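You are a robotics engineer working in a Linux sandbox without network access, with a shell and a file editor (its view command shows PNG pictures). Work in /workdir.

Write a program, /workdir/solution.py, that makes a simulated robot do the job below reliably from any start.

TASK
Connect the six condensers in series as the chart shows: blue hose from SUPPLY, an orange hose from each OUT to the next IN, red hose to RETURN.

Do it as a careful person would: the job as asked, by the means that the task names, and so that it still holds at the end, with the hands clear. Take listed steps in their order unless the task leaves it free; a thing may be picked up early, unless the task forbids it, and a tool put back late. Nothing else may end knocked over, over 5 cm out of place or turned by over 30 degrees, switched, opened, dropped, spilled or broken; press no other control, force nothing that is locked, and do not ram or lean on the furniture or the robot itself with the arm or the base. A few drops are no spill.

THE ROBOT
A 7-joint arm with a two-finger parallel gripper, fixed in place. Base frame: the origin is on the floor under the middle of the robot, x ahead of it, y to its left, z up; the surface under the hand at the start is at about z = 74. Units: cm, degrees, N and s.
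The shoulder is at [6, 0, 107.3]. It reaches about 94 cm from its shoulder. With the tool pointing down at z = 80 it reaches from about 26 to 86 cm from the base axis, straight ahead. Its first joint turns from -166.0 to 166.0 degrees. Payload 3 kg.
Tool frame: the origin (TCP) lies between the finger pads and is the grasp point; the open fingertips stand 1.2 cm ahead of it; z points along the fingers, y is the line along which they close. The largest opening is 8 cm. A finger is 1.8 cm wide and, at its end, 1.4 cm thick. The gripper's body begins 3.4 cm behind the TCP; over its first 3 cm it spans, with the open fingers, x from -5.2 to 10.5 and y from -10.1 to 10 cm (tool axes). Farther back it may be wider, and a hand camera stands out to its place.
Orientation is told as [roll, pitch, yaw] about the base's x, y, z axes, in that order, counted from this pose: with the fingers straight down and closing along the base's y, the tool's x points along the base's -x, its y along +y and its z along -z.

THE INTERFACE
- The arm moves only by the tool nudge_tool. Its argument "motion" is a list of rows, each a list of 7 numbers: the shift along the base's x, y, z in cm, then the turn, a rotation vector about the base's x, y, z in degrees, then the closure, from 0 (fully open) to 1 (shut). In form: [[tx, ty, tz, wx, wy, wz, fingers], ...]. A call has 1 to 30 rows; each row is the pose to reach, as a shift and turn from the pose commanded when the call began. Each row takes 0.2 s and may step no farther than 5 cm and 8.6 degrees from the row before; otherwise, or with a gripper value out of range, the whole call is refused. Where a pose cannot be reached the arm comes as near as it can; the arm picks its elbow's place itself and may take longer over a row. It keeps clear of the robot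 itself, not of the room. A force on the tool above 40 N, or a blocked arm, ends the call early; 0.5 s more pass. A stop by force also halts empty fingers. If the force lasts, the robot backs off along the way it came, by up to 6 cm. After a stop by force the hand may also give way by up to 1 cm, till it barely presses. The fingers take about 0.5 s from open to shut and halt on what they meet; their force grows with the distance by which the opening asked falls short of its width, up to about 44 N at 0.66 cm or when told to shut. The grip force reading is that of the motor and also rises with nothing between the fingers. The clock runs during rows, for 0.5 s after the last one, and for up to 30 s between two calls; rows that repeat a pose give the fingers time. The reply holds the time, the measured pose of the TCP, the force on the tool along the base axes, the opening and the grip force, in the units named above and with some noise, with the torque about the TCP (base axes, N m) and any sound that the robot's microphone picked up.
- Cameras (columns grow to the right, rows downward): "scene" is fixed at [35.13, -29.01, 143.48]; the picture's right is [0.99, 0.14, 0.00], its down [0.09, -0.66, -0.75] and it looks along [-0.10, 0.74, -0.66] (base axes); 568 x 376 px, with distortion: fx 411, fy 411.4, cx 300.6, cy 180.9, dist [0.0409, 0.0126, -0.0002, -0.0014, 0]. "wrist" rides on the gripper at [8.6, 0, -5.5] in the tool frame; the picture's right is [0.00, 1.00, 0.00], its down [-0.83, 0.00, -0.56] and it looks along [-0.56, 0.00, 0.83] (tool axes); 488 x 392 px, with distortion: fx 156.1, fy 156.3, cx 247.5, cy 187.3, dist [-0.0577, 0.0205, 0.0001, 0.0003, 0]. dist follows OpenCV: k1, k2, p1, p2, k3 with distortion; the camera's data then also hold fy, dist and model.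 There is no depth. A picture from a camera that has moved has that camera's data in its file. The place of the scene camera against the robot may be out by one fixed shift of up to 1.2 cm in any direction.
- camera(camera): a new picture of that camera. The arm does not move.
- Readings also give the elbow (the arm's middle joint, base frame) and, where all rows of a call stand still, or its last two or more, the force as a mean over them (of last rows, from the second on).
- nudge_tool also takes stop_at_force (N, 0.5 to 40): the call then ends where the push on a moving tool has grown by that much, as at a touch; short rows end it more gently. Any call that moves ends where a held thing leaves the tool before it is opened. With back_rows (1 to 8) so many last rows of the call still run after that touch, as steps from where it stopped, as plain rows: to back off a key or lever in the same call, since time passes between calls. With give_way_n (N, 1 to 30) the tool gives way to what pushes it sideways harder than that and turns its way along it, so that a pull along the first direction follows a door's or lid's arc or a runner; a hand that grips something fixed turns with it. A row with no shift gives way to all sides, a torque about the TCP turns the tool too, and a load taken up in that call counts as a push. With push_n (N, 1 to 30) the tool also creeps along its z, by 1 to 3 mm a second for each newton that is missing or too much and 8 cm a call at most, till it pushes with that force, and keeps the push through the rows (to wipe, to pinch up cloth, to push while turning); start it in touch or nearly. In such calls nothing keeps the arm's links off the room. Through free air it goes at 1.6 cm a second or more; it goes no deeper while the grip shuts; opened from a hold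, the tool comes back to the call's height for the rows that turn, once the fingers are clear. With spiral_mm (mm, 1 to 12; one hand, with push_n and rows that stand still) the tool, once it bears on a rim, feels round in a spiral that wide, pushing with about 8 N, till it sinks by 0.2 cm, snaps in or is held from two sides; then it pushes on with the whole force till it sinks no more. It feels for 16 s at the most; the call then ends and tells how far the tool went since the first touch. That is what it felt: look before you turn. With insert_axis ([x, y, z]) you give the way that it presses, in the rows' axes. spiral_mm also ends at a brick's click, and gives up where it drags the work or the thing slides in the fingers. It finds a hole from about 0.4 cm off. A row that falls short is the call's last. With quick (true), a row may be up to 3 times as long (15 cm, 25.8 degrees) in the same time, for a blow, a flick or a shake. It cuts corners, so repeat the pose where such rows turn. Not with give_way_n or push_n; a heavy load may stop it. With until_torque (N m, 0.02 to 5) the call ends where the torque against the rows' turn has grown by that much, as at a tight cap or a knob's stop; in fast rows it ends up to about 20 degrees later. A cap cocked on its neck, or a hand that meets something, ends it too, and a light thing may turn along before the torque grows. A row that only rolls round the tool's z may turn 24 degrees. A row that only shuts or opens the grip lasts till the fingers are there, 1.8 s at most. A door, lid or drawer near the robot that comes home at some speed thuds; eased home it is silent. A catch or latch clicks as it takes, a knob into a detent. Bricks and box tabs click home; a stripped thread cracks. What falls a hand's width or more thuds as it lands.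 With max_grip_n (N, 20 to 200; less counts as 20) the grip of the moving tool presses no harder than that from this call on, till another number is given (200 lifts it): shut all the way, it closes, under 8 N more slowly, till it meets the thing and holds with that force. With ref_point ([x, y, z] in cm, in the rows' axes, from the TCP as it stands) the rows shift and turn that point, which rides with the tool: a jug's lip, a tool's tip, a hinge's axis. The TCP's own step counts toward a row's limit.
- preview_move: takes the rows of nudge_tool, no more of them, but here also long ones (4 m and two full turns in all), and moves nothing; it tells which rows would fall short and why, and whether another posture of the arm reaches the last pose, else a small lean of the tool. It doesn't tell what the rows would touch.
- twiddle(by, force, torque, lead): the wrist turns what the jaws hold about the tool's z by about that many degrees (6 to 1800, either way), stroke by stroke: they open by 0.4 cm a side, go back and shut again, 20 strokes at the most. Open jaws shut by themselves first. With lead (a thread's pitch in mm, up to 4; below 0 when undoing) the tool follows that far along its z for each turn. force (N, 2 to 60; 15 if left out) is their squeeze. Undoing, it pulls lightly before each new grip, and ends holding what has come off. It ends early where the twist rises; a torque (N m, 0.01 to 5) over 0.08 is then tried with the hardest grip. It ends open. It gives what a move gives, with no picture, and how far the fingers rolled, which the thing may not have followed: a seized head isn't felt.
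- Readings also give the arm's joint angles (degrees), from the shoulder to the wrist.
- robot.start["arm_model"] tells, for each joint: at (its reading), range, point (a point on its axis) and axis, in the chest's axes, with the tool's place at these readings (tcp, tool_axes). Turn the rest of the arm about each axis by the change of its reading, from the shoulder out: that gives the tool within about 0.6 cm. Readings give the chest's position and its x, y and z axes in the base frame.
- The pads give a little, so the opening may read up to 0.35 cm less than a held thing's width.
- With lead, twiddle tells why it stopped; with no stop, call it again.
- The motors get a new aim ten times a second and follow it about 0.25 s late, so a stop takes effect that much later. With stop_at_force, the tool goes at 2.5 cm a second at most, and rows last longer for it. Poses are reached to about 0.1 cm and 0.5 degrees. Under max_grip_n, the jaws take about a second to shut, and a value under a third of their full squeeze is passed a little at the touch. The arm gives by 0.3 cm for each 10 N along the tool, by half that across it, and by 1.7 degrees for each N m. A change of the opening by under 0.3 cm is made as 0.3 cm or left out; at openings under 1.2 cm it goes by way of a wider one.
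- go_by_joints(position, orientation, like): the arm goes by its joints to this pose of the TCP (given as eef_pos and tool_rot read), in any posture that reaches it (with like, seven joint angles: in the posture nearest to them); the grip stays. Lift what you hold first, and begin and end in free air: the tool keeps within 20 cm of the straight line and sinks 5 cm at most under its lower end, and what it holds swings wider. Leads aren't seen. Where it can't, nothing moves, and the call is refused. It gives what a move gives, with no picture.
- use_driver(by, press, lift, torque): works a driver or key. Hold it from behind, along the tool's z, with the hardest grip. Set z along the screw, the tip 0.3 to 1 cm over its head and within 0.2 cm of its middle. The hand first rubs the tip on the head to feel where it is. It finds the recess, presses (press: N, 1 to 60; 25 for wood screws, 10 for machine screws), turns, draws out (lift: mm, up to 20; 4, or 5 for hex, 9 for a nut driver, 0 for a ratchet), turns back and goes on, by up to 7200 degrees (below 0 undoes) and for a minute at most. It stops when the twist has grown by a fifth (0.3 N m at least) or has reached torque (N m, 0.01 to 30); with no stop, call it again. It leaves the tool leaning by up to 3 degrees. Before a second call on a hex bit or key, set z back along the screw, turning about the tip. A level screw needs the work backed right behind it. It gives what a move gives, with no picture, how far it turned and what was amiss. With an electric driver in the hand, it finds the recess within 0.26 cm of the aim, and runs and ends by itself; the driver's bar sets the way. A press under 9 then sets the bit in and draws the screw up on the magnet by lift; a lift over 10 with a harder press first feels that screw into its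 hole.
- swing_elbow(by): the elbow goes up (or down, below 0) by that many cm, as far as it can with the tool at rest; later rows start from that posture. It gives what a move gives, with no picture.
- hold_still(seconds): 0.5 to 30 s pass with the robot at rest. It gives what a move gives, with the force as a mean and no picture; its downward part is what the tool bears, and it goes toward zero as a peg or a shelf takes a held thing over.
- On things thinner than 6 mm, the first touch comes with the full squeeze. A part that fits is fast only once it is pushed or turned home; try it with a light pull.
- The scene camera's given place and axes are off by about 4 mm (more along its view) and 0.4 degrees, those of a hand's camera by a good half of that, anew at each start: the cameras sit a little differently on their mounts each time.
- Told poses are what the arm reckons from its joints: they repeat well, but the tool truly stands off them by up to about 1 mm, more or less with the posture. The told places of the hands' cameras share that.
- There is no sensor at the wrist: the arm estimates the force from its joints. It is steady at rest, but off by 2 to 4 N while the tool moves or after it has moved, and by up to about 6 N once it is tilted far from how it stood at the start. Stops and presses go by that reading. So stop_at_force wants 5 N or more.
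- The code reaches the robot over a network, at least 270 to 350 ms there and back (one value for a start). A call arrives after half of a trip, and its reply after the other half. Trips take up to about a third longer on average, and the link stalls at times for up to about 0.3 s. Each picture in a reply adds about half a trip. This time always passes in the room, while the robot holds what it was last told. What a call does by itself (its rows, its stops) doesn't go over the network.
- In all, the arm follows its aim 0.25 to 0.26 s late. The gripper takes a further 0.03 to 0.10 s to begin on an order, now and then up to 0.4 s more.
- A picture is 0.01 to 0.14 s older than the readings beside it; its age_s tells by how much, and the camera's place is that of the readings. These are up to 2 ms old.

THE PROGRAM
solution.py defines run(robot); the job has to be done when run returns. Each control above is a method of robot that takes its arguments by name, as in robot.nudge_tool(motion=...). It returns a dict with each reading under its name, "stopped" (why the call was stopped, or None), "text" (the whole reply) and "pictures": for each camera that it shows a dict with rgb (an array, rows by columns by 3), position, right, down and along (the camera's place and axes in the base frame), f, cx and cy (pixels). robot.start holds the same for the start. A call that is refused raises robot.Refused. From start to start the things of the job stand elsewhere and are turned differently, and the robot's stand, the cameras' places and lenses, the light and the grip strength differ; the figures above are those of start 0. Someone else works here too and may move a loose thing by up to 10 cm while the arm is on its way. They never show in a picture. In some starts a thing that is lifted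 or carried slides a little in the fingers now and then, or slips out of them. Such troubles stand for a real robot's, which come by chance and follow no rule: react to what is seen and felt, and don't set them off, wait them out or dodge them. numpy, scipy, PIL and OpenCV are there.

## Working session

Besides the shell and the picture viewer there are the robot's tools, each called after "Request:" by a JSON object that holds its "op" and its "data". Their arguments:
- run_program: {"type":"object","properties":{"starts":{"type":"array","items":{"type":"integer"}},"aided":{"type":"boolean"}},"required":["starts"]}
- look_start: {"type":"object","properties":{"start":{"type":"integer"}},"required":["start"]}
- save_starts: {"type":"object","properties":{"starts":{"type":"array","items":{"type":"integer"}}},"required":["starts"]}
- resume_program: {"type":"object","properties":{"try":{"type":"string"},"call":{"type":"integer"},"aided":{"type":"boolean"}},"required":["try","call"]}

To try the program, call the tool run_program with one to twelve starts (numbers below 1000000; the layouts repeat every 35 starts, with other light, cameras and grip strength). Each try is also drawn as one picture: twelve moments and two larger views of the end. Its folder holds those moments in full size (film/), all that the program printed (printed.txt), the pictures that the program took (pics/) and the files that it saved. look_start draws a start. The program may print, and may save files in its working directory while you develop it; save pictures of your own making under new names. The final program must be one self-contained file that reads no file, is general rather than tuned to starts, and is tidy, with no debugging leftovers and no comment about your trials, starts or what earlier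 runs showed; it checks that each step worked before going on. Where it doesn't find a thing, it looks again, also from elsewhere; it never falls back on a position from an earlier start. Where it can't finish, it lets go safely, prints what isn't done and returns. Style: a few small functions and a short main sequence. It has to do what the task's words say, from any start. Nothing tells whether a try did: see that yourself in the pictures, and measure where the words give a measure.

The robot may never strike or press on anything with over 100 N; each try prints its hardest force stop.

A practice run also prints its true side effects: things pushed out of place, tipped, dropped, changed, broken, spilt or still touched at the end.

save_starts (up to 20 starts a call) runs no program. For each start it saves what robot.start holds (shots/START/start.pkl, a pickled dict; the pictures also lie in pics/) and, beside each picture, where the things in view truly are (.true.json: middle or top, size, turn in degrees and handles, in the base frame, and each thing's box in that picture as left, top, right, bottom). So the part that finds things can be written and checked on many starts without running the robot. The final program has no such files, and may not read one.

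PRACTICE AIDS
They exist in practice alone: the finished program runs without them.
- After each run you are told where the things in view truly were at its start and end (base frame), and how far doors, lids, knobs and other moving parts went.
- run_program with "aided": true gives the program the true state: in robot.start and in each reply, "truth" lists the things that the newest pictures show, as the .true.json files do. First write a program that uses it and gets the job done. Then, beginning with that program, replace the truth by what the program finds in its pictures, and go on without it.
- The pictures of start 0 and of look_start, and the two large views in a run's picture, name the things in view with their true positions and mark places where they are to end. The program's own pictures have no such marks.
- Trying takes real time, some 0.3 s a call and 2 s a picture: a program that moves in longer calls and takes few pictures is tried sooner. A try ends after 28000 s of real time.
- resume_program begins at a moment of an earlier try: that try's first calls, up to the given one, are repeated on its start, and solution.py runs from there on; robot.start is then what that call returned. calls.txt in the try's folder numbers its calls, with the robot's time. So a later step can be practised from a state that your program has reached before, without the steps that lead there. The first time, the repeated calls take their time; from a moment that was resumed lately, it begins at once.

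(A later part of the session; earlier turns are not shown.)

```bash
cd /workdir && sh mk.sh && wc -l src/*.py && cat src/a_core.py src/b_arm.py
```

```text
  203 src/a_core.py
  102 src/b_arm.py
  269 src/c_see.py
  120 src/d_plan.py
  399 src/e_act.py
   30 src/z_debug.py
 1123 total
"""Connect six condensers in series: blue hose, five orange hoses, red hose."""
from collections import namedtuple
from itertools import combinations, product

import cv2
import numpy as np
from scipy.optimize import least_squares
from scipy.spatial import cKDTree
from scipy.spatial.transform import Rotation

UP = np.array([0.0, 0.0, 1.0])
TOOL_DOWN = np.diag([-1.0, 1.0, -1.0])
TABLE = 74.0
PORT_HEIGHT = 4.8
PORTS = np.array([0] + [4.7 + 7 * k + d for k in range(6) for d in (0, 3.2)] + [47.6])
HOSE_LENGTH, STEP = 29.6, 0.78
LYING = 0.65 - PORT_HEIGHT
MANIFOLD = np.array([[-3, -3.1, -PORT_HEIGHT], [50.7, 2, 0]])
# Boxes that the hand keeps out of: manifold, table, base plate, condenser rack, chart, the neighbours' things.
SOLIDS = np.array([MANIFOLD, [[-99, -99, -99], [99, 99, -PORT_HEIGHT]], [[-3.5, -3.6, -9], [51.2, 12, -2.9]],
                   [[-3, 6, -9], [51, 14, 9.8]], [[-9, 16, -9], [60, 40, 35]],
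                   [[-99, -24, -9], [-13.5, 0, -0.6]], [[-99, -30, -9], [-21, 40, 6]], [[73, -12, -9], [99, 40, 12]]])
POSTS = np.array([[[-0.6, -0.3, 0], [48.2, 0.3, 2.5]]])
TILTS = [44, 48, 51, 54, 38]
# Places at which to feel for a port, around the expected one.
POKES = np.array([(0, 0), (0, -0.3), (0, 0.3), (0.15, 0), (0, 0.6), (0, -0.6), (0, 0.9), (0, 1.2), (0, -0.9), (-0.3, 0)])
ORANGE, RED, BLUE, WHITE, CLEAR = range(5)
HUES = {ORANGE: (61, 17), RED: (4, 22), BLUE: (-124, 18)}

# Points on a coupling: distance from the sleeve's middle toward the tip, radius, degrees from the camera's side.
FACES = np.array([(s, 0.65, a) for s in (-0.75, 0, 0.75) for a in (-42, 0, 42)] + [(-1.55, 0.42, 0), (-2.3, 0.3, 0), (-2.8, 0, 0)])
SIDES = np.array([(s, r, a) for s, r in ((-0.8, 0.65), (-0.3, 0.65), (0.3, 0.65), (0.8, 0.65), (-1.55, 0.42), (1.6, 0.22), (-2.3, 0.3))
                  for a in (-90, 90)])
RIMS = np.array([(s, 0.65, a) for s in (1.1, -1.1) for a in (-50, 50)] + [(-1.9, 0.3, 0)])
SLEEVE = np.array([(s, 0.62, a) for a in (-35, 0, 35) for s in np.linspace(-0.8, 0.8, 5)])
CUE_WEIGHTS = np.r_[[1] * 9, 2, 2, 1.5, [1] * 8, [0.5] * 6, [1.5] * 5]
# Its exact outline: flanks (distance, offset across), steps (the same, outer and inner radius), the round tip.
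FLANKS = np.array([(s, side * r) for side in (-1, 1) for s, r in (
    (-1.7, 0.41), (-1.37, 0.46), (-0.8, 0.605), (-0.4, 0.605), (0.3, 0.605), (0.6, 0.605), (0.9, 0.605), (1.35, 0.27), (1.65, 0.27))])
STEPS = np.array([(s, side * x, outer, inner) for side in (-1, 1) for s, outer, inner, offsets in (
    (1.07, 0.605, 0.27, (0.08, 0.4, 0.5)), (-1.07, 0.605, 0.5, (0.11, 0.33, 0.54)), (-1.93, 0.37, 0.3, (0.07, 0.2))) for x in offsets])
TIP = np.array([(np.sin(a), np.cos(a)) for a in np.radians([-45, -15, 15, 45])])

Coupling = namedtuple("Coupling", "colour centre axis score")
Hose = namedtuple("Hose", "colour ends line")
Grasp = namedtuple("Grasp", "cost point frame way opening on_table")


def unit(v):
    v = np.asarray(v, float)
    return v / np.maximum(np.linalg.norm(v, axis=-1, keepdims=True), 1e-9)


def ramp(x, zero, one):
    return np.clip((x - zero) / (one - zero), 0, 1)


def turn(axis, degrees):
    return Rotation.from_rotvec(unit(axis) * degrees, degrees=True).as_matrix()


def angle(a, b):
    return np.degrees(np.arccos(np.clip(np.sum(unit(a) * unit(b), -1), -1, 1)))


class Bench:
    """The manifold's frame: x along the ports from SUPPLY, y toward the condensers, z up from their faces."""

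    def __init__(self, origin, yaw):
        self.origin, self.yaw, self.axes = np.array(origin, float), yaw, turn(UP, yaw)

    def to_base(self, points):
        return np.asarray(points) @ self.axes.T + self.origin

    def from_base(self, points):
        return (np.asarray(points) - self.origin) @ self.axes


class View:
    """A picture with its camera; `mount` corrects the told place, `bench` sets the frame."""

    def __init__(self, picture, bench=None, mount=np.zeros(6)):
        self.picture = picture
        self.rgb = cv2.GaussianBlur(picture["rgb"].astype(np.float32), (0, 0), 0.5)
        self.log = np.log(picture["rgb"].astype(np.float32) + 10)
        tint = self.log[:300] - self.log[:300].mean(2, keepdims=True)
        self.log -= np.median(tint.reshape(-1, 3), 0)
        self.place(bench, mount)
        r, g, b = cv2.split(cv2.GaussianBlur(self.log, (0, 0), 0.5))
        hue, strength = np.degrees(np.arctan2(g - b, r - g)), np.hypot(g - b, r - g)
        paints = [ramp(strength, 0.2, 0.55) * ramp(abs(hue - mid), span, span - 7) for mid, span in HUES.values()]
        white = ramp(strength, 0.35, 0.15) * ramp(g - np.median(g[:300]), -0.7, -0.1)
        self.paint = np.dstack(paints + [white, np.ones_like(g)]).astype(np.float32)

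    def hide_hand(self, at, frame, gap):
        """Mark the part of the picture that the gripper covers."""
        clear = np.ones(self.log.shape[:2], np.uint8)
        parts = [[(x, y, z) for x in (-3, 2.7) for y in (-10, -5, 0, 5, 10) for z in (-3.4, -4)]]
        for side in (-1, 1):
            parts.append([(x, side * (gap / 2 + y), z) for x in (-1.05, 1.05)
                          for y, z in ((-0.1, 1.3), (1.5, 1.3), (0.3, -3.4), (2.9, -2), (2.9, -3.4))])
        for part in parts:
            cv2.fillConvexPoly(clear, cv2.convexHull(self.pixels(at + np.array(part) @ frame.T).astype(np.int32)), 0)
        self.paint *= clear[..., None]
        return self

    def place(self, bench, mount):
        told = np.array([self.picture[k] for k in ("right", "down", "along")], float)
        self.axes = Rotation.from_rotvec(mount[3:], degrees=True).as_matrix() @ told
        self.eye = self.picture["position"] + mount[:3] @ told
        if bench is not None:
            self.axes, self.eye = self.axes @ bench.axes, bench.from_base(self.eye)
        return self

    def pixels(self, points):
        p = self.picture
        k1, k2, p1, p2, k3 = p.get("dist", np.zeros(5))
        c = ((points - self.eye) @ self.axes.T).astype(points.dtype)
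        depth = np.maximum(c[..., 2], 0.3 * np.hypot(c[..., 0], c[..., 1]) + 1e-6)
        x, y = c[..., 0] / depth, c[..., 1] / depth
        r = x * x + y * y
        gain = 1 + r * (k1 + r * (k2 + r * k3))
        return np.stack([p["f"] * (x * gain + 2 * p1 * x * y + p2 * (r + 2 * x * x)) + p["cx"],
                         p.get("fy", p["f"]) * (y * gain + p1 * (r + 2 * y * y) + 2 * p2 * x * y) + p["cy"]], -1)

    def sample(self, image, points):
        """The image's values where the points show; zero outside the picture."""
        at = self.pixels(points).astype(np.float32).reshape(-1, 2)
        rows = np.pad(at, ((0, 1024 - len(at) % 1024), (0, 0))).reshape(-1, 1024, 2)
        got = cv2.remap(image, rows, None, cv2.INTER_LINEAR)
        return got.reshape(-1, *image.shape[2:])[:len(at)].reshape(*points.shape[:-1], *image.shape[2:])


def plane(xs, ys, z):
    x, y = np.meshgrid(xs, ys)
    return np.dstack([x, y, np.full(x.shape, float(z))])


def find_manifold(pictures):
    """Rough frame of the blue bar with its seven red ports, or None."""
    cells = np.arange(-100, 100, 0.4)
    top = plane(cells, cells, TABLE + PORT_HEIGHT)
    blue = red = 0
    for view in map(View, pictures):
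        r, g, b = cv2.split(view.log)
        bluish = view.sample(np.clip((b - r) / 0.5, 0, 1), top)
        warm = view.sample(r - g, top)
        spots = cv2.GaussianBlur(warm, (0, 0), 1.2) - cv2.GaussianBlur(warm, (0, 0), 4)
        blue, red = np.maximum(blue, bluish), red + np.clip(spots / 0.3, -1, 1) * cv2.blur(bluish, (11, 11))
    x, y = np.meshgrid(*[np.arange(-75, 76) * 0.4] * 2)
    best = (0.0, None)
    for yaw in np.arange(-180, 180, 1.5):
        along, back = turn(UP, yaw).T[:2]
        u, n = x * along[0] + y * along[1], x * back[0] + y * back[1]
        bar = (abs(u) < 26.8) & (abs(n + 0.6) < 2.5)
        rim = (abs(u) < 30) & (abs(n + 0.6) < 7) & ~bar
        dots = np.hypot(abs(u[..., None] + PORTS[-1] / 2 - PORTS[[2, 4, 6, 8, 10, 12, 13]]).min(-1), n) < 0.6
        score = np.maximum(cv2.filter2D(blue, -1, bar / bar.sum() - rim / rim.sum()), 0)
        score *= cv2.filter2D(red, -1, dots / dots.sum()) * (top @ back > 30) * (np.hypot(*top.T[:2]).T < 95)
        at = np.unravel_index(score.argmax(), score.shape)
        if score[at] > best[0]:
            best = (score[at], Bench(top[at] - PORTS[-1] / 2 * along, yaw))
    note('manifold score', best[0])  # DEBUG
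    return best[1] if best[0] > 0.05 else None


def spot_port(view, port, reach):
    """The pixel at which a port's ring shows, sought within `reach` of its expected place, or None."""
    step = 0.05
    ring = np.hypot(*np.meshgrid(*[np.arange(-27, 28) * step] * 2))
    pattern = (ring < 1.06) * (1.0 if port % 2 == 0 and port or port == 13 else 0.6)
    pattern[(ring > 0.92) & (ring < 1.06)], pattern[ring < 0.28] = 1.1, 0
    cells = np.arange(-27 - int(reach / step), 28 + int(reach / step)) * step
    patch = view.sample(view.picture["rgb"][..., 0].astype(np.float32), plane(PORTS[port] + cells, cells, 0))
    match = cv2.matchTemplate(patch, cv2.GaussianBlur(pattern.astype(np.float32), (0, 0), 1.6), cv2.TM_CCOEFF_NORMED)
    i, j = np.unravel_index(match.argmax(), match.shape)
    if match[i, j] < 0.8 or patch.min() == 0 or not (0 < i < len(match) - 1 and 0 < j < len(match) - 1):
        return None
    peak = [(m[0] - m[2]) / (2 * (m[0] - 2 * m[1] + m[2]) - 1e-9) for m in (match[i, j - 1:j + 2], match[i - 1:i + 2, j])]
    return view.pixels(np.array([PORTS[port] + cells[j + 27] + peak[0] * step, cells[i + 27] + peak[1] * step, 0]))


def calibrate(views, bench):
    """Fit the manifold's frame and the wrist camera's true mount to the port rings in all views."""
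    x = np.r_[bench.origin, bench.yaw, np.zeros(6)]
    for reach in (1.5, 0.6, 0.3):
        seen = []
        for view in views:
            view.place(Bench(x[:3], x[3]), x[4:])
            spots = {k: spot_port(view, k, reach) for k in range(14) if np.linalg.norm([PORTS[k], 0, 0] - view.eye) < 30}
            spots = {k: s for k, s in spots.items() if s is not None}
            if spots:
                seen.append((view, np.outer(PORTS[list(spots)], [1, 0, 0]), np.array(list(spots.values()))))
        if sum(len(s[1]) for s in seen) < 2 * len(views):
            return None

        def misfit(x):
            errors = [(v.place(Bench(x[:3], x[3]), x[4:]).pixels(p) - s).ravel() for v, p, s in seen]
            return np.concatenate(errors + [x[4:] / 0.25 * 0.3])

        x = least_squares(misfit, x, loss="soft_l1", f_scale=0.5).x
    note('calib', [len(s[1]) for s in seen], x.round(3).tolist(), 'rms', np.sqrt(np.mean(misfit(x)[:-6] ** 2)).round(3))  # DEBUG
    return Bench(x[:3], x[3]), x[4:]


def hand_frame(pitch, yaw=0.0):
    """Tool axes in the bench frame, camera on the robot's side; pitch > 0 points the fingers away from the robot."""
    return turn(UP, yaw) @ turn([1, 0, 0], pitch) @ np.array([[0.0, -1, 0], [-1, 0, 0], [0, 0, -1]])


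class Arm:
    """The robot, driven in the bench frame."""

    def __init__(self, robot, bench):
        self.robot, self.bench, self.mount, self.reply = robot, bench, np.zeros(6), robot.start
        self.opening, self.held, self.clicks, self.pops = robot.start["finger_gap"], None, 0, 0

    @property
    def at(self):
        return self.bench.from_base(self.reply["eef_pos"])

    @property
    def frame(self):
        return self.bench.axes.T @ Rotation.from_euler("xyz", self.reply["tool_rot"], degrees=True).as_matrix() @ TOOL_DOWN

    @property
    def gap(self):
        return self.reply["finger_gap"]

    def rows(self, start, poses):
        grip = float(np.clip(1 - self.opening / 8, 0, 1))
        return [[*map(float, self.bench.axes @ (p - start[0])),
                 *map(float, self.bench.axes @ Rotation.from_matrix(r @ start[1].T).as_rotvec(degrees=True)), grip] for p, r in poses]

    def go(self, *stops, opening=None, step=3.5, rest=0, **options):
        """Move through stops, each a point or a (point, frame) pair; True if nothing stopped the move."""
        self.opening = self.opening if opening is None else opening
        path = [(self.at, self.frame)]
        for stop in stops or [self.at]:
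            (p0, r0), (p1, r1) = path[-1], stop if isinstance(stop, tuple) else (stop, path[-1][1])
            spin = Rotation.from_matrix(r1 @ r0.T).as_rotvec()
            count = int(max(np.linalg.norm(p1 - p0) / step, np.degrees(np.linalg.norm(spin)) / 7.5)) + 1
            path += [(p0 + (p1 - p0) * s, Rotation.from_rotvec(spin * s).as_matrix() @ r0)
                     for s in np.arange(1, count + 1) / count]
        path += path[-1:] * rest
        for first in range(0, len(path) - 1, 30):
            self.reply = self.robot.nudge_tool(motion=self.rows(path[first], path[first + 1:first + 31]), **options)
            self.listen(self.reply)
            trace(self, path[-1])  # DEBUG
            if self.reply["stopped"]:
                return False
        return True

    def grip(self):
        """Shut the fingers gently, and squeeze only if what they meet is as wide as a coupling; True if it is."""
        self.go(opening=0, max_grip_n=20)
        if 0.9 < self.gap < 1.45:
            self.go(max_grip_n=200)
        return 0.9 < self.gap < 1.35

    def listen(self, reply):
        """Count the clicks of couplings that go home and the pops of those that come out."""
        self.clicks += str(reply.get("heard")).count("snap")
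        self.pops += str(reply.get("heard")).count("pop")

    def reaches(self, *poses):
        reply = self.robot.preview_move(motion=self.rows((self.at, self.frame), poses))
        note('short', reply['text'][:150]) if "would fall short" in reply else None  # DEBUG
        return "would fall short" not in reply

    def travel(self, point, frame, **options):
        """Go to a pose by way of the free air in front of the manifold."""
        point = np.array(point, float)
        lane = [np.array([p[0], min(p[1], -13), max(p[2], 12)]) for p in (self.at, point)]
        if np.linalg.norm(point - self.at) < 12 and angle(frame[:, 2], self.frame[:, 2]) < 40:
            return self.go((point, frame), **options)
        return self.go(lane[0], (lane[1], frame), point, **options)

    def lower_elbow(self):
        """Swing the elbow out to the side, where the wrist can tilt far enough over the near ports."""
        point = self.bench.to_base([24, -14, 16])
        bearing = np.degrees(np.arctan2(point[1], point[0] - 6))
        side = 1 if bearing < 30 else -1
        self.travel([24, -14, 16], hand_frame(0))
        turned = Rotation.from_matrix(self.bench.axes @ hand_frame(0) @ TOOL_DOWN).as_euler("xyz", degrees=True)
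        for share in (0.5, 1.0):
            swing = side * share
            like = [bearing + 85 * swing, 62 * share, -85 * swing, 125, 68 * swing, 70, bearing - self.bench.yaw - 90 - 42 * swing]
            try:
                self.reply = self.robot.go_by_joints(position=point.tolist(), orientation=turned.tolist(), like=like)
            except self.robot.Refused as e:
                note('refused', e)  # DEBUG
                continue
            trace(self, (self.at, self.frame))  # DEBUG

    def look(self, hide_hand=True):
        shot = self.robot.camera(camera="wrist")
        self.listen(shot)
        keep(self, shot)  # DEBUG
        view = View(shot["pictures"]["wrist"], self.bench, self.mount)
        return view.hide_hand(self.at, self.frame, self.gap) if hide_hand else view

    def look_from(self, point, frame, **options):
        self.go((np.array(point, float), frame), rest=1, **options)
        return self.look()
```

```bash
cd /workdir && cat src/c_see.py
```

```text
def directions(count):
    """Unit vectors spread evenly over the sphere."""
    k = np.arange(count) + 0.5
    z, spin = 1 - 2 * k / count, k * np.pi * (3 - 5 ** 0.5)
    return np.c_[np.sqrt(1 - z * z) * np.cos(spin), np.sqrt(1 - z * z) * np.sin(spin), z]


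def behind_manifold(points, eye):
    """Whether the manifold's body hides the points from the eye."""
    ends = (MANIFOLD[:, None] + [[[0.1]], [[-0.1]]] - eye) / (points.reshape(-1, 3) - eye + 1e-9)
    enter, leave = ends.min(0).max(1), ends.max(0).min(1)
    return ((enter < leave) & (enter < 1) & (leave > 0)).reshape(points.shape[:-1])


def hose_likeness(views, colour, points):
    """0..1: how well the points show the hose's colour in all views that see them."""
    total = seen = 0
    for view in views:
        paint = view.sample(view.paint[..., [colour, CLEAR]], points)
        weight = paint[..., 1] * ~behind_manifold(points, view.eye)
        total, seen = total + weight * np.log(0.08 + 0.92 * paint[..., 0]), seen + weight
    return np.exp((total + np.log(0.1) * np.maximum(2 - seen, 0)) / np.maximum(seen, 2))


def coupling_score(views, colour, centres, axes, blur):
    """0..1: how well couplings at these poses match the views, by their colours and outlines."""
    total = seen = 0
    for view in views:
        sight = unit(view.eye - centres)
        facing = np.sum(sight * axes, 1, keepdims=True)
        across = unit(np.cross(axes, sight))
        toward, upward = np.cross(across, axes), np.cross(sight, across)

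        def at(rows, flip=1):
            s, r, a = rows[:, 0], rows[:, 1], np.radians(rows[:, 2])
            return (centres[:, None] + s[:, None] * axes[:, None] + (r * np.sin(a))[:, None] * across[:, None]
                    + (r * np.cos(a) * flip)[..., None] * toward[:, None])

        def contrast(points, normal):
            step = view.sample(view.log, points + blur * normal[:, None]) - view.sample(view.log, points - blur * normal[:, None])
            return np.tanh(np.linalg.norm(step, axis=-1) / 0.7)

        paint = view.sample(view.paint, at(FACES))
        sleeve = paint[:, :9, WHITE if colour == ORANGE else colour]
        side, rim = contrast(at(SIDES), across), contrast(at(RIMS, np.where(facing * RIMS[:, 0] > 0, -1, 1)), upward)
        cues = np.c_[sleeve, 1 - paint[:, 9, :3].sum(1).clip(0, 1), paint[:, 10:, colour], side, rim]
        rough = view.sample(view.log, at(SLEEVE)).reshape(-1, 3, 5, 3).std(2).mean((1, 2))
        match = np.log(0.05 + 0.95 * cues) @ CUE_WEIGHTS / CUE_WEIGHTS.sum() - 0.5 / blur * np.clip(rough - 0.03, 0, 0.2)
        weight = paint[..., CLEAR].min(1) * ~behind_manifold(centres, view.eye) * (1.05 - facing[:, 0] ** 2)
        weight *= np.minimum(20 / np.linalg.norm(view.eye - centres, axis=1), 2) ** 2
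        total, seen = total + weight * match, seen + weight
    return np.exp((total + np.log(0.1) * 0.1) / (seen + 0.1))


def outline_score(views, centres, axes, blur):
    """How sharp the views' edges are along the outlines of couplings at these poses; `blur` is in pixels."""
    total = seen = 0
    for view in views:
        sight = view.eye - centres
        distance = np.linalg.norm(sight, axis=1)
        across = unit(np.cross(axes, sight))
        toward, upward = np.cross(across, axes), unit(np.cross(sight, across))
        s, x, outer, inner = STEPS.T
        shown = (np.sum(sight * axes, 1, keepdims=True) - s) * s > 0
        front = np.sqrt(outer ** 2 - x ** 2)
        depth = np.where(shown, np.where(abs(x) < inner, np.sqrt(abs(inner ** 2 - x ** 2)), -front), front)
        tip = TIP[:, :1] * across[:, None] + TIP[:, 1:] * upward[:, None]
        plane_axes = np.stack([axes, across], 1)
        points = centres[:, None] + np.concatenate([FLANKS @ plane_axes, STEPS[:, :2] @ plane_axes + depth[..., None] * toward[:, None],
                                                    1.75 * axes[:, None] + 0.27 * tip], 1)
        normals = np.concatenate([across[:, None].repeat(len(FLANKS), 1), upward[:, None].repeat(len(STEPS), 1), tip], 1)
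        normals *= (blur * distance / view.picture["f"])[:, None, None]
        edges = np.linalg.norm(view.sample(view.rgb, points + normals) - view.sample(view.rgb, points - normals), axis=-1)
        middle = centres.mean(0, keepdims=True)
        weight = view.sample(view.paint, middle + [[-1.5], [0], [1.5]] * axes.mean(0))[:, CLEAR].min() * ~behind_manifold(middle, view.eye)[0]
        weight /= distance.mean() ** 2
        total, seen = total + weight * np.log1p(edges / 15).mean(1), seen + weight
    return total / (seen + 1e-9)


def nearest(views, point):
    """The views that show the point, without those from much farther off."""
    ranges = np.array([np.linalg.norm(view.eye - point) + 1000 * (view.sample(view.paint, point[None])[0, CLEAR] == 0) for view in views])
    return [view for view, far in zip(views, ranges) if far <= max(1.7 * ranges.min(), min(np.sort(ranges)[:4][-1], 40))]


def climb(score, guess, freedom, rounds):
    """The best-scoring pose near the guess; each row of `freedom` is a likely change of its centre and axis."""
    random = np.random.default_rng(0)
    mean, cov = np.zeros(len(freedom)), np.eye(len(freedom))
    for k in range(rounds):
        tries = random.multivariate_normal(mean, cov, 200)
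        poses = np.r_[guess.centre, guess.axis] + tries @ freedom
        scores = score(poses[:, :3], unit(poses[:, 3:]), k)
        best = tries[np.argsort(scores)[-24:]]
        mean, cov = best.mean(0), 0.25 * cov + 0.9 * np.cov(best.T)
    return Coupling(guess.colour, guess.centre + mean @ freedom[:, :3], unit(guess.axis + mean @ freedom[:, 3:]), scores.max())


def fit_coupling(views, guess, freedom=np.diag([0.3, 0.3, 0.3, 0.15, 0.15, 0.15])):
    """The pose near the guess that matches a coupling's colours best."""
    views = nearest(views, guess.centre)
    return climb(lambda centres, axes, _: coupling_score(views, guess.colour, centres, axes, 0.15), guess, freedom, 9)


def refine(views, guess, freedom=np.diag([0.15, 0.15, 0.15, 0.1, 0.1, 0.1])):
    """The pose near the guess at which the outline fits best."""
    views = nearest(views, guess.centre)
    best = climb(lambda centres, axes, k: outline_score(views, centres, axes, max(0.8, 2 - 0.4 * k)), guess, freedom, 14)
    return best._replace(score=guess.score)


def hose_cells(views, colour, low, high, likeness):
    """The points of a grid within a box at which the views show a hose of this colour."""
    grid = np.stack(np.meshgrid(*[np.arange(a, b, 0.35, dtype=np.float32) for a, b in zip(low, high)]), -1).reshape(-1, 3)
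    grid = grid[sum(view.sample(view.paint[..., colour].copy(), grid) for view in views) > 1]
    return grid[hose_likeness(views, colour, grid) > likeness]


def find_couplings(views, colour, low, high, known=(), ways=directions(120)):
    """The couplings within a box that point roughly along one of `ways`, best first, but for the known ones."""
    ends = hose_cells(views, colour, low, high, 0.4)
    ends, axes = np.repeat(ends, len(ways), 0), np.tile(ways.astype(np.float32), (len(ends), 1))
    for offset, wanted in ((-1.0, True), (0.75, False)):
        keep = (hose_likeness(views, colour, ends + offset * axes) > 0.35) == wanted
        ends, axes = ends[keep], axes[keep]
    centres = ends + 2.2 * axes
    keep = (room_clearance(centres, SOLIDS[:3]) > 0.2) & (hose_likeness(views, WHITE if colour == ORANGE else colour, centres) > 0.35)
    centres, axes = centres[keep], axes[keep]
    score = coupling_score(views, colour, centres, axes, 0.28)
    found = list(known)
    for _ in range(30):
        for end in found:
            score[(np.linalg.norm(centres - end.centre, axis=1) < 1.25) & (axes @ end.axis > 0)] = 0
        if score.max(initial=0) < 0.18:
            break
        k = score.argmax()
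        end = fit_coupling(views, Coupling(colour, centres[k], axes[k], 0))
        note('found', colour, f1(end.centre, 1), f1(end.axis, 1), f1(end.score)) if end.score > 0.42 else None  # DEBUG
        score[np.linalg.norm(centres - centres[k], axis=1) < 0.9] = 0
        if end.score > 0.48:
            found.append(refine(views, end))
    found.sort(key=lambda c: -c.score)
    return [c for k, c in enumerate(found) if c.score < 1 and all(np.linalg.norm(c.centre - o.centre) > 1.15 for o in found[:k])]


def find_strands(views, colour, low, high, known):
    """Stretches of hose within a box and away from the known points, as couplings that lie along them."""
    points, ways = hose_cells(views, colour, low, high, 0.6), directions(120)[60:]
    points = points[cKDTree(np.vstack([known, 999 * UP])).query(points)[0] > 1.6]
    fit = np.mean([hose_likeness(views, colour, points[:, None] + along * ways) for along in np.arange(-2, 2.1, 0.8)], 0)
    strands = []
    for k in np.argsort(-fit.max(1, initial=0)):
        if fit[k].max() > 0.6 and all(np.linalg.norm(points[k] - strand.centre) > 1.5 for strand in strands):
            strands.append(Coupling(colour, points[k].astype(float), ways[fit[k].argmax()], fit[k].max()))
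    return strands[:25]


def follow_hose(views, start, length):
    """Beam search along the hose from a coupling: the likeliest centre lines of this length and their scores."""
    bends = directions(300)[:30]
    lines, ways, scores = (start.centre - 1.9 * start.axis)[None, None], -start.axis[None], np.zeros(1)
    for _ in range(round(length / STEP)):
        side = unit(np.cross(ways, [0.31, 0.12, 0.94]))
        turned = (bends @ np.stack([side, np.cross(ways, side), ways], 1)).reshape(-1, 3)
        parent = np.repeat(np.arange(len(ways)), len(bends))
        points = lines[parent, -1] + STEP * turned
        total = scores[parent] + np.log(hose_likeness(views, start.colour, points)) - 3 * (1 - np.tile(bends[:, 2], len(ways)))
        total -= 3 * (points[:, 2] < -PORT_HEIGHT) + 3 * (np.linalg.norm(lines[parent, :-6] - points[:, None], axis=2) < 0.45).any(1)
        order = np.argsort(-total)
        cells = np.round(np.c_[points / 0.45, turned / 0.6])[order].astype(int) @ 1000 ** np.arange(6)
        keep = order[np.sort(np.unique(cells, return_index=True)[1])[:200]]
        lines, ways, scores = np.concatenate([lines[parent[keep]], points[keep, None]], 1), turned[keep], total[keep]
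    return lines, scores


def meet(one, other):
    """How well two traced halves of a hose meet (0 is perfect, below that worse), and their joint centre line."""
    (a, score_a), (b, score_b) = one, other
    miss = np.linalg.norm(a[:, None, -1] - b[:, -1], axis=2)
    kink = 1 + unit(a[:, -1] - a[:, -2]) @ unit(b[:, -1] - b[:, -2]).T
    fit = score_a[:, None] + score_b - 2 * miss ** 2 - 8 * kink
    m, n = np.unravel_index(fit.argmax(), fit.shape)
    return fit[m, n] * STEP / HOSE_LENGTH, np.vstack([a[m], b[n, ::-1]])


def join_ends(views, ends):
    """Hoses from couplings of one colour: two ends belong together where their halves of the hose meet."""
    halves = [follow_hose(views, end, HOSE_LENGTH / 2) for end in ends]
    pairs = [(*meet(halves[i], halves[j]), i, j) for i, j in combinations(range(len(ends)), 2)]
    hoses, single = [], set(range(len(ends)))
    for fit, line, i, j in sorted(pairs, key=lambda p: -p[0]):
        near = np.linalg.norm(ends[i].centre - ends[j].centre) < 6.5
        if (fit > (-2.5 if near else -1.0) or ends[i].colour != ORANGE) and {i, j} <= single:
            hoses.append(Hose(ends[i].colour, [ends[i], ends[j]], line))
            single -= {i, j}
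            note('pair', f1(ends[i].centre, 1), f1(ends[j].centre, 1), f1(fit))  # DEBUG
    return hoses + [Hose(ends[i].colour, [ends[i]], follow_hose(views, ends[i], HOSE_LENGTH)[0][0]) for i in single]


def free_ends(views, fixed, posts):
    """Couplings that may be the other end of the hose in port `fixed`, likeliest first."""
    first, u = seated(fixed), PORTS[fixed]
    half, ranked = follow_hose(views, first, HOSE_LENGTH / 2), []
    for ways in np.split(directions(120)[::-1], [40]):
        for end in find_couplings(views, first.colour, [u - 12, -12, -4.7], [u + 13, 6, 7], posts, ways):
            hanging = end.axis[2] < -0.55 and -3.7 < end.centre[2] < 4
            if end.score > (0.5 if hanging else 0.6) and min(np.linalg.norm(end.centre - post.centre) for post in posts) > 1.3:
                fit, _ = meet(half, follow_hose(views, end, HOSE_LENGTH / 2))
                note('candidate', f1(end.centre - [u, 0, 0], 1), f1(end.axis, 1), f1(end.score), f1(fit), hanging or fit > -0.7)  # DEBUG
                if hanging or fit > -0.7:
                    ranked.append((end.score + 0.03 * max(fit, -3), end))
        if any(end.score > 0.58 for _, end in ranked):
            break
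    return [end for _, end in sorted(ranked, key=lambda item: -item[0])]


def look_closer(view, views, target, way):
    """The coupling's pose with a close view added, or None if it is no longer there."""
    slack = np.eye(3) - 0.7 * np.outer(way, way)
    near = fit_coupling([view], target, np.kron(np.diag([0.15, 0.05]), slack))
    seen = refine([view, *views], target)
    note('close', f1(target.centre), f1(target.axis), '->', f1(seen.centre), f1(seen.axis), f1(near.centre), f1(near.score))  # DEBUG
    if near.score < min(target.score - 0.2, 0.6):
        return None
    return seen if angle(near.centre - view.eye, seen.centre - view.eye) < 2 else near


def in_hand(views, at, frame, held, trust):
    """The held coupling's pose in the tool frame, as the views show it; `trust` weighs the pose believed so far."""
    for view in views:
        view.eye, view.axes = views[-1].eye, views[-1].axes
    guess, side = held._replace(centre=at + frame @ held.centre, axis=frame @ held.axis), frame[:, 1]
    normal = np.cross(side, guess.axis)

    def score(centres, axes, k):
        off = centres - guess.centre
        surprise = np.log1p(np.c_[off @ guess.axis / 0.3, off @ normal / 0.25, axes @ normal / 0.1] ** 2).sum(1) + (off @ side / 0.2) ** 2
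        return (outline_score(views, centres, axes, max(0.8, 1.4 - 0.3 * k))
                + 0.7 * coupling_score(views, held.colour, centres, axes, 0.15) - trust * surprise)

    tries = np.array(list(product(np.arange(-1.2, 1.21, 0.1), np.arange(-0.6, 1.01, 0.2), np.radians(range(-20, 21, 5)))))
    centres, axes = guess.centre + tries[:, :2] @ [guess.axis, normal], unit(guess.axis + tries[:, 2:] * normal)
    k = score(centres, axes, 0).argmax()
    freedom = np.block([[np.array([0.12 * guess.axis, 0.2 * normal, 0.1 * side]), np.zeros((3, 3))], [np.zeros(3), 0.08 * normal]])
    best = climb(score, guess._replace(centre=centres[k], axis=axes[k]), freedom, 9)
    seen = held._replace(centre=(best.centre - at) @ frame, axis=best.axis @ frame)
    note('in hand', f1(held.centre), f1(held.axis), '->', f1(seen.centre), f1(pitch_of(seen)), len(views) + trust)  # DEBUG
    return seen


def seated(port):
    """The coupling that belongs in a port, as it stands when it has clicked home."""
    return Coupling(BLUE if port < 2 else ORANGE if port < 12 else RED, np.array([PORTS[port], 0, 1.1]), -UP, 1)


def port_state(views, port):
    """True if a coupling is seen to sit all the way down in the port, False if not, None if the views don't tell."""
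    views = nearest(views, seated(port).centre)
    fit = fit_coupling(views, seated(port), np.diag([0.06, 0.06, 0.35, 0.03, 0.03, 0]))
    fit = refine(views, fit, np.diag([0.06, 0.06, 0.15, 0.03, 0.03, 0]))
    off = fit.centre - seated(port).centre
    hole = any(spot_port(view, port, 0.3) is not None for view in views)
    note('seat', port, f1(off), hole, f1(fit.score))  # DEBUG
    if fit.score > (0.58 if hole else 0.45) and np.linalg.norm(off) < 0.3:
        return True
    return False if hole or fit.score > 0.55 and off[2] > 0.45 else None
```

```bash
cd /workdir && cat src/d_plan.py src/z_debug.py
```

```text
def hand_points(opening):
    """Points on the outside of the hand and wrist, in the tool frame."""
    fingers = [(x, side * (opening / 2 + y), z) for x in (-0.9, 0.9) for side in (-1, 1)
               for y, z in ((0, 1.2), (1.4, 1.2), (1.6, 0), (0, 0), (2.5, -3))]
    body = [(x * side, y, z) for x, z in ((2.6, -3.7), (2.9, -7), (3.2, -10)) for side in (-1, 1) for y in range(-10, 11, 2)]
    box = list(product([-5.2], (-3, 0, 3), (-4.8, -6.5, -8.3)))
    camera = [(x, y, z) for x, z in ((5, -6), (7.1, -6.2), (9.5, -5.2), (11, -7.1), (9, -8.5)) for y in (-1.3, 1.3)]
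    wrist = [(r * np.cos(a), r * np.sin(a), z) for r, z in ((4.5, -11), (5, -15), (6, -20), (6, -25)) for a in np.arange(12) * np.pi / 6]
    return np.array(fingers + body + box + camera + wrist)


def room_clearance(points, solids=SOLIDS):
    """Distance from each point to the table and what stands on it, below zero inside."""
    beyond = np.maximum(solids[:, 0] - points[..., None, :], points[..., None, :] - solids[:, 1])
    return (np.linalg.norm(np.maximum(beyond, 0), axis=-1) + np.minimum(beyond.max(-1), 0)).min(-1)


def hose_balls(hoses, own=None):
    """Hoses and their couplings as rows of x, y, z, radius and how much it matters to touch them."""
    lines = [(*point, 0.3, 0.15 if hose is own else 1) for hose in hoses for point in hose.line]
    ends = [(*(end.centre + along * end.axis), radius, 1) for hose in hoses for end in hose.ends
            for along, radius in ((-1.5, 0.42), (-0.7, 0.65), (0, 0.65), (0.7, 0.65), (1.7, 0.25))]
    return np.reshape(lines + ends, (-1, 5))


def post_balls(ports):
    """Plugged couplings with the stiff start of their hoses, as obstacles."""
    return hose_balls([Hose(post.colour, [post], post.centre + np.outer([2.5, 3.3], UP)) for post in map(seated, ports)])


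def crowding(grasp, balls):
    """How deeply the fingers would run into hoses on their way in, or pinch them, plus a little for the hand's body."""
    way = np.arange(0, 3, 0.6)[:, None, None] * grasp.way
    x, y, z = np.moveaxis((balls[:, :3] - grasp.point + way) @ grasp.frame, -1, 0)
    depth = np.minimum.reduce([0.9 - abs(x), 1.2 - z, z + 3.4, grasp.opening / 2 + 1.4 - 0.25 * np.minimum(z - 1.2, 0) - abs(y)]) + balls[:, 3]
    between = abs(y) + balls[:, 3] < grasp.opening / 2
    depth[1:][between[1:]] = -1
    pressed = (z[0] < -3.4) & (z[0] > -10) & (abs(x[0]) < 3.5) & (abs(y[0]) < 10)
    return (np.clip(depth + 0.15, 0, 1) * balls[:, 4]).max(initial=0) + 0.004 * pressed.sum()


def plan_grasps(target, balls, tilts, back=0.65, rolls=range(-90, 91, 15)):
    """Ways to take a coupling with the fingers at these angles to its axis, best first."""
    own = np.linalg.norm(np.cross(balls[:, :3] - target.centre, target.axis), axis=1) < 0.5
    balls = balls[~(own & (abs((balls[:, :3] - target.centre) @ target.axis + 0.5) < 3))]
    natural = -UP + np.array([0, 0.6, 0]) * abs(target.axis[2])
    first = unit(natural - (natural @ target.axis) * target.axis)
    grasps = []
    for roll, tilt in product(rolls, tilts):
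        way = turn(target.axis, roll) @ first
        sin, cos = np.sin(np.radians(tilt)), np.cos(np.radians(tilt))
        z, x = target.axis * cos + way * sin, target.axis * sin - way * cos
        frame, edge = np.c_[x, np.cross(z, x), z], 1.2 * sin + 0.9 * abs(cos)
        for depth in (1.2, 0.9, 0.6):
            point = target.centre - back * target.axis + (depth - edge) * way
            hand = point + hand_points(2.6) @ frame.T
            room = np.r_[room_clearance(hand[:20]), room_clearance(hand[20:], np.vstack([SOLIDS, POSTS]))]
            if room[:20].min() > -0.3 * (depth < 0.7) + 0.15 * (depth > 0.7) and room[20:].min() > 0.6:
                break
        else:
            continue
        cost = (abs(roll) / 90) ** 2 + 0.2 * (1.2 - depth) + 0.1 * tilts.index(tilt) + 0.3 * ramp(room[20:].min(), 1.5, 0.6)
        cost += ramp(angle(z, -UP), 50, 70) + ramp(abs(np.degrees(np.arctan2(frame[1, 1], -frame[0, 1]))), 40, 140)
        for opening, shift in ((2.6, 0), (2.0, 0), (2.4, -0.35), (2.4, 0.35)):
            grasp = Grasp(0, point + shift * frame[:, 1], frame, way, opening, depth < 0.7)
            grasps.append(grasp._replace(cost=cost + 0.1 * (opening < 2.5) + 4 * crowding(grasp, balls)))
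    return sorted(grasps, key=lambda g: g.cost)


def left_end(hose):
    """The coupling that has its partner on its right when its tip points at the robot."""
    if len(hose.ends) == 2 and np.cross(hose.ends[0].axis + hose.ends[1].axis, hose.ends[1].centre - hose.ends[0].centre)[2] < 0:
        return hose.ends[1]
    return hose.ends[0]


def lies_over(upper, lower):
    offsets = upper.line[:, None] - lower.line
    return ((np.linalg.norm(offsets[..., :2], axis=2) < 0.7) & (offsets[..., 2] > 0.2)).any()


def pinches(places, balls):
    """Grasps by which a hose could be carried, best first; `places` pairs a cost with a coupling or a stretch of hose."""
    found = []
    for cost, place in places:
        place = place._replace(axis=place.axis * (-1 if place.axis[1] + place.axis[2] > 0.5 else 1))
        grasps = plan_grasps(place, balls, [90, 75, 60, 45], 0, (0, -20, 20))
        found += [(grasp._replace(cost=grasp.cost + cost), place) for grasp in grasps[:1]]
    return sorted(found, key=lambda item: item[0].cost)


def handles(hose, balls):
    """Grasps by which a hose on the table could be dragged, best first, each with the place that it takes."""
    places = [(0.2 * (end is left_end(hose)), end) for end in hose.ends]
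    for k in range(2, len(hose.line) - 2, 2):
        tangent = unit(hose.line[k - 1] - hose.line[k + 1])
        if abs(tangent[2]) < 0.5:
            places.append((1.2 + 0.08 * min(k, len(hose.line) - k), Coupling(hose.colour, hose.line[k] + [0, 0, 0.3], tangent, 0)))
    return pinches(places, balls)


def free_place(hose, end, others, avoid):
    """The turn about one coupling and the shift that lay the hose where that coupling is easy to take."""
    heading = np.degrees(np.arctan2(end.axis[0], -end.axis[1]))
    shape, taken = hose_balls([hose])[:, :3] - end.centre, cKDTree(np.vstack([hose_balls(others)[:, :2], [999, 999]]))
    blue = cKDTree([other.centre[:2] for some in others for other in some.ends if other.colour == BLUE] + [[999, 999]])
    best = (np.inf,)
    for new, u, n in product(range(-45, 46, 15), np.arange(-6, 57, 1.5), (-16.5, -18, -20, -22, -24)):
        spin, goal = turn(UP, new - heading), np.array([u, n, end.centre[2]])
        points = shape @ spin.T + goal
        cost = 3 * ramp(taken.query(goal[:2])[0], 3.8, 1.5) + 0.08 * ramp(taken.query(points[:, :2])[0], 2.5, 0.5).sum()
        cost += 4 * ramp(blue.query(points[:, :2])[0].min(), 4, 1.5) + 0.3 * ramp(points[:, 1] + 3 * (points[:, 2] > -1.5), -6, -3).sum()
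        cost += 0.3 * (ramp(points[:, 1], -25, -27) + ramp(abs(points[:, 0] - 26), 33, 36)).sum()
        cost += 0.1 * abs(u - end.centre[0]) + 0.04 * (end.centre[1] - n) + 0.2 * max(n - end.centre[1], 0)
        cost += 0.004 * abs(new - heading) + 0.012 * abs(new) + sum(ramp(np.linalg.norm(goal - spot), 6, 2) for spot in avoid)
        best = min(best, (cost, new - heading, *(goal - end.centre)))
    note('free place', f1(best))  # DEBUG
    return turn(UP, best[1]), np.array(best[2:])


import pickle, time
LOG = []
def f1(v, k=2): return np.round(np.asarray(v, float), k).tolist()
def note(*a):
    with open('trace.txt', 'a') as f:
        print('#', *a, file=f)
def trace(arm, goal):
    r = arm.reply; e = np.linalg.norm(arm.at - goal[0]); a = np.degrees(Rotation.from_matrix(arm.frame @ goal[1].T).magnitude())
    force = np.array(r.get("mean force", r["wrist_force"])) @ arm.bench.axes
    with open('trace.txt', 'a') as f:
        print('t', r['time_s'], f1(arm.at), 'e %.2f %.1f' % (e, a), 'F', np.round(force).astype(int).tolist(), 'g', r['finger_gap'], round(r['grasp_force']), 'q', np.round(r['joint angles']).astype(int).tolist(), r.get('heard') or '', r['stopped'] or '', file=f)
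def keep(arm, shot):
    p = shot['pictures']['wrist']
    LOG.append(dict(position=np.array(p['position']), truth=shot.get('truth'), origin=arm.bench.origin, yaw=arm.bench.yaw, mount=arm.mount, at=arm.at, frame=arm.frame, gap=arm.reply['finger_gap'], t=arm.reply['time_s']))
    pickle.dump(LOG, open('log.pkl', 'wb'))
    note('pic', len(LOG) - 1, 'wall %d' % (time.time() - T0))
    if time.time() - T0 > CAP:
        raise TimeoutError
def hardness(hose):
    mid = np.mean([e.centre for e in hose.ends], 0)
    return HARD * np.linalg.norm(hose.line - mid, axis=1).max()
T0, CAP, HARD = time.time(), 1900, 0.7
_run = run
def run(robot):
    try:
        _run(robot)
    except TimeoutError:
        print('cap')
```

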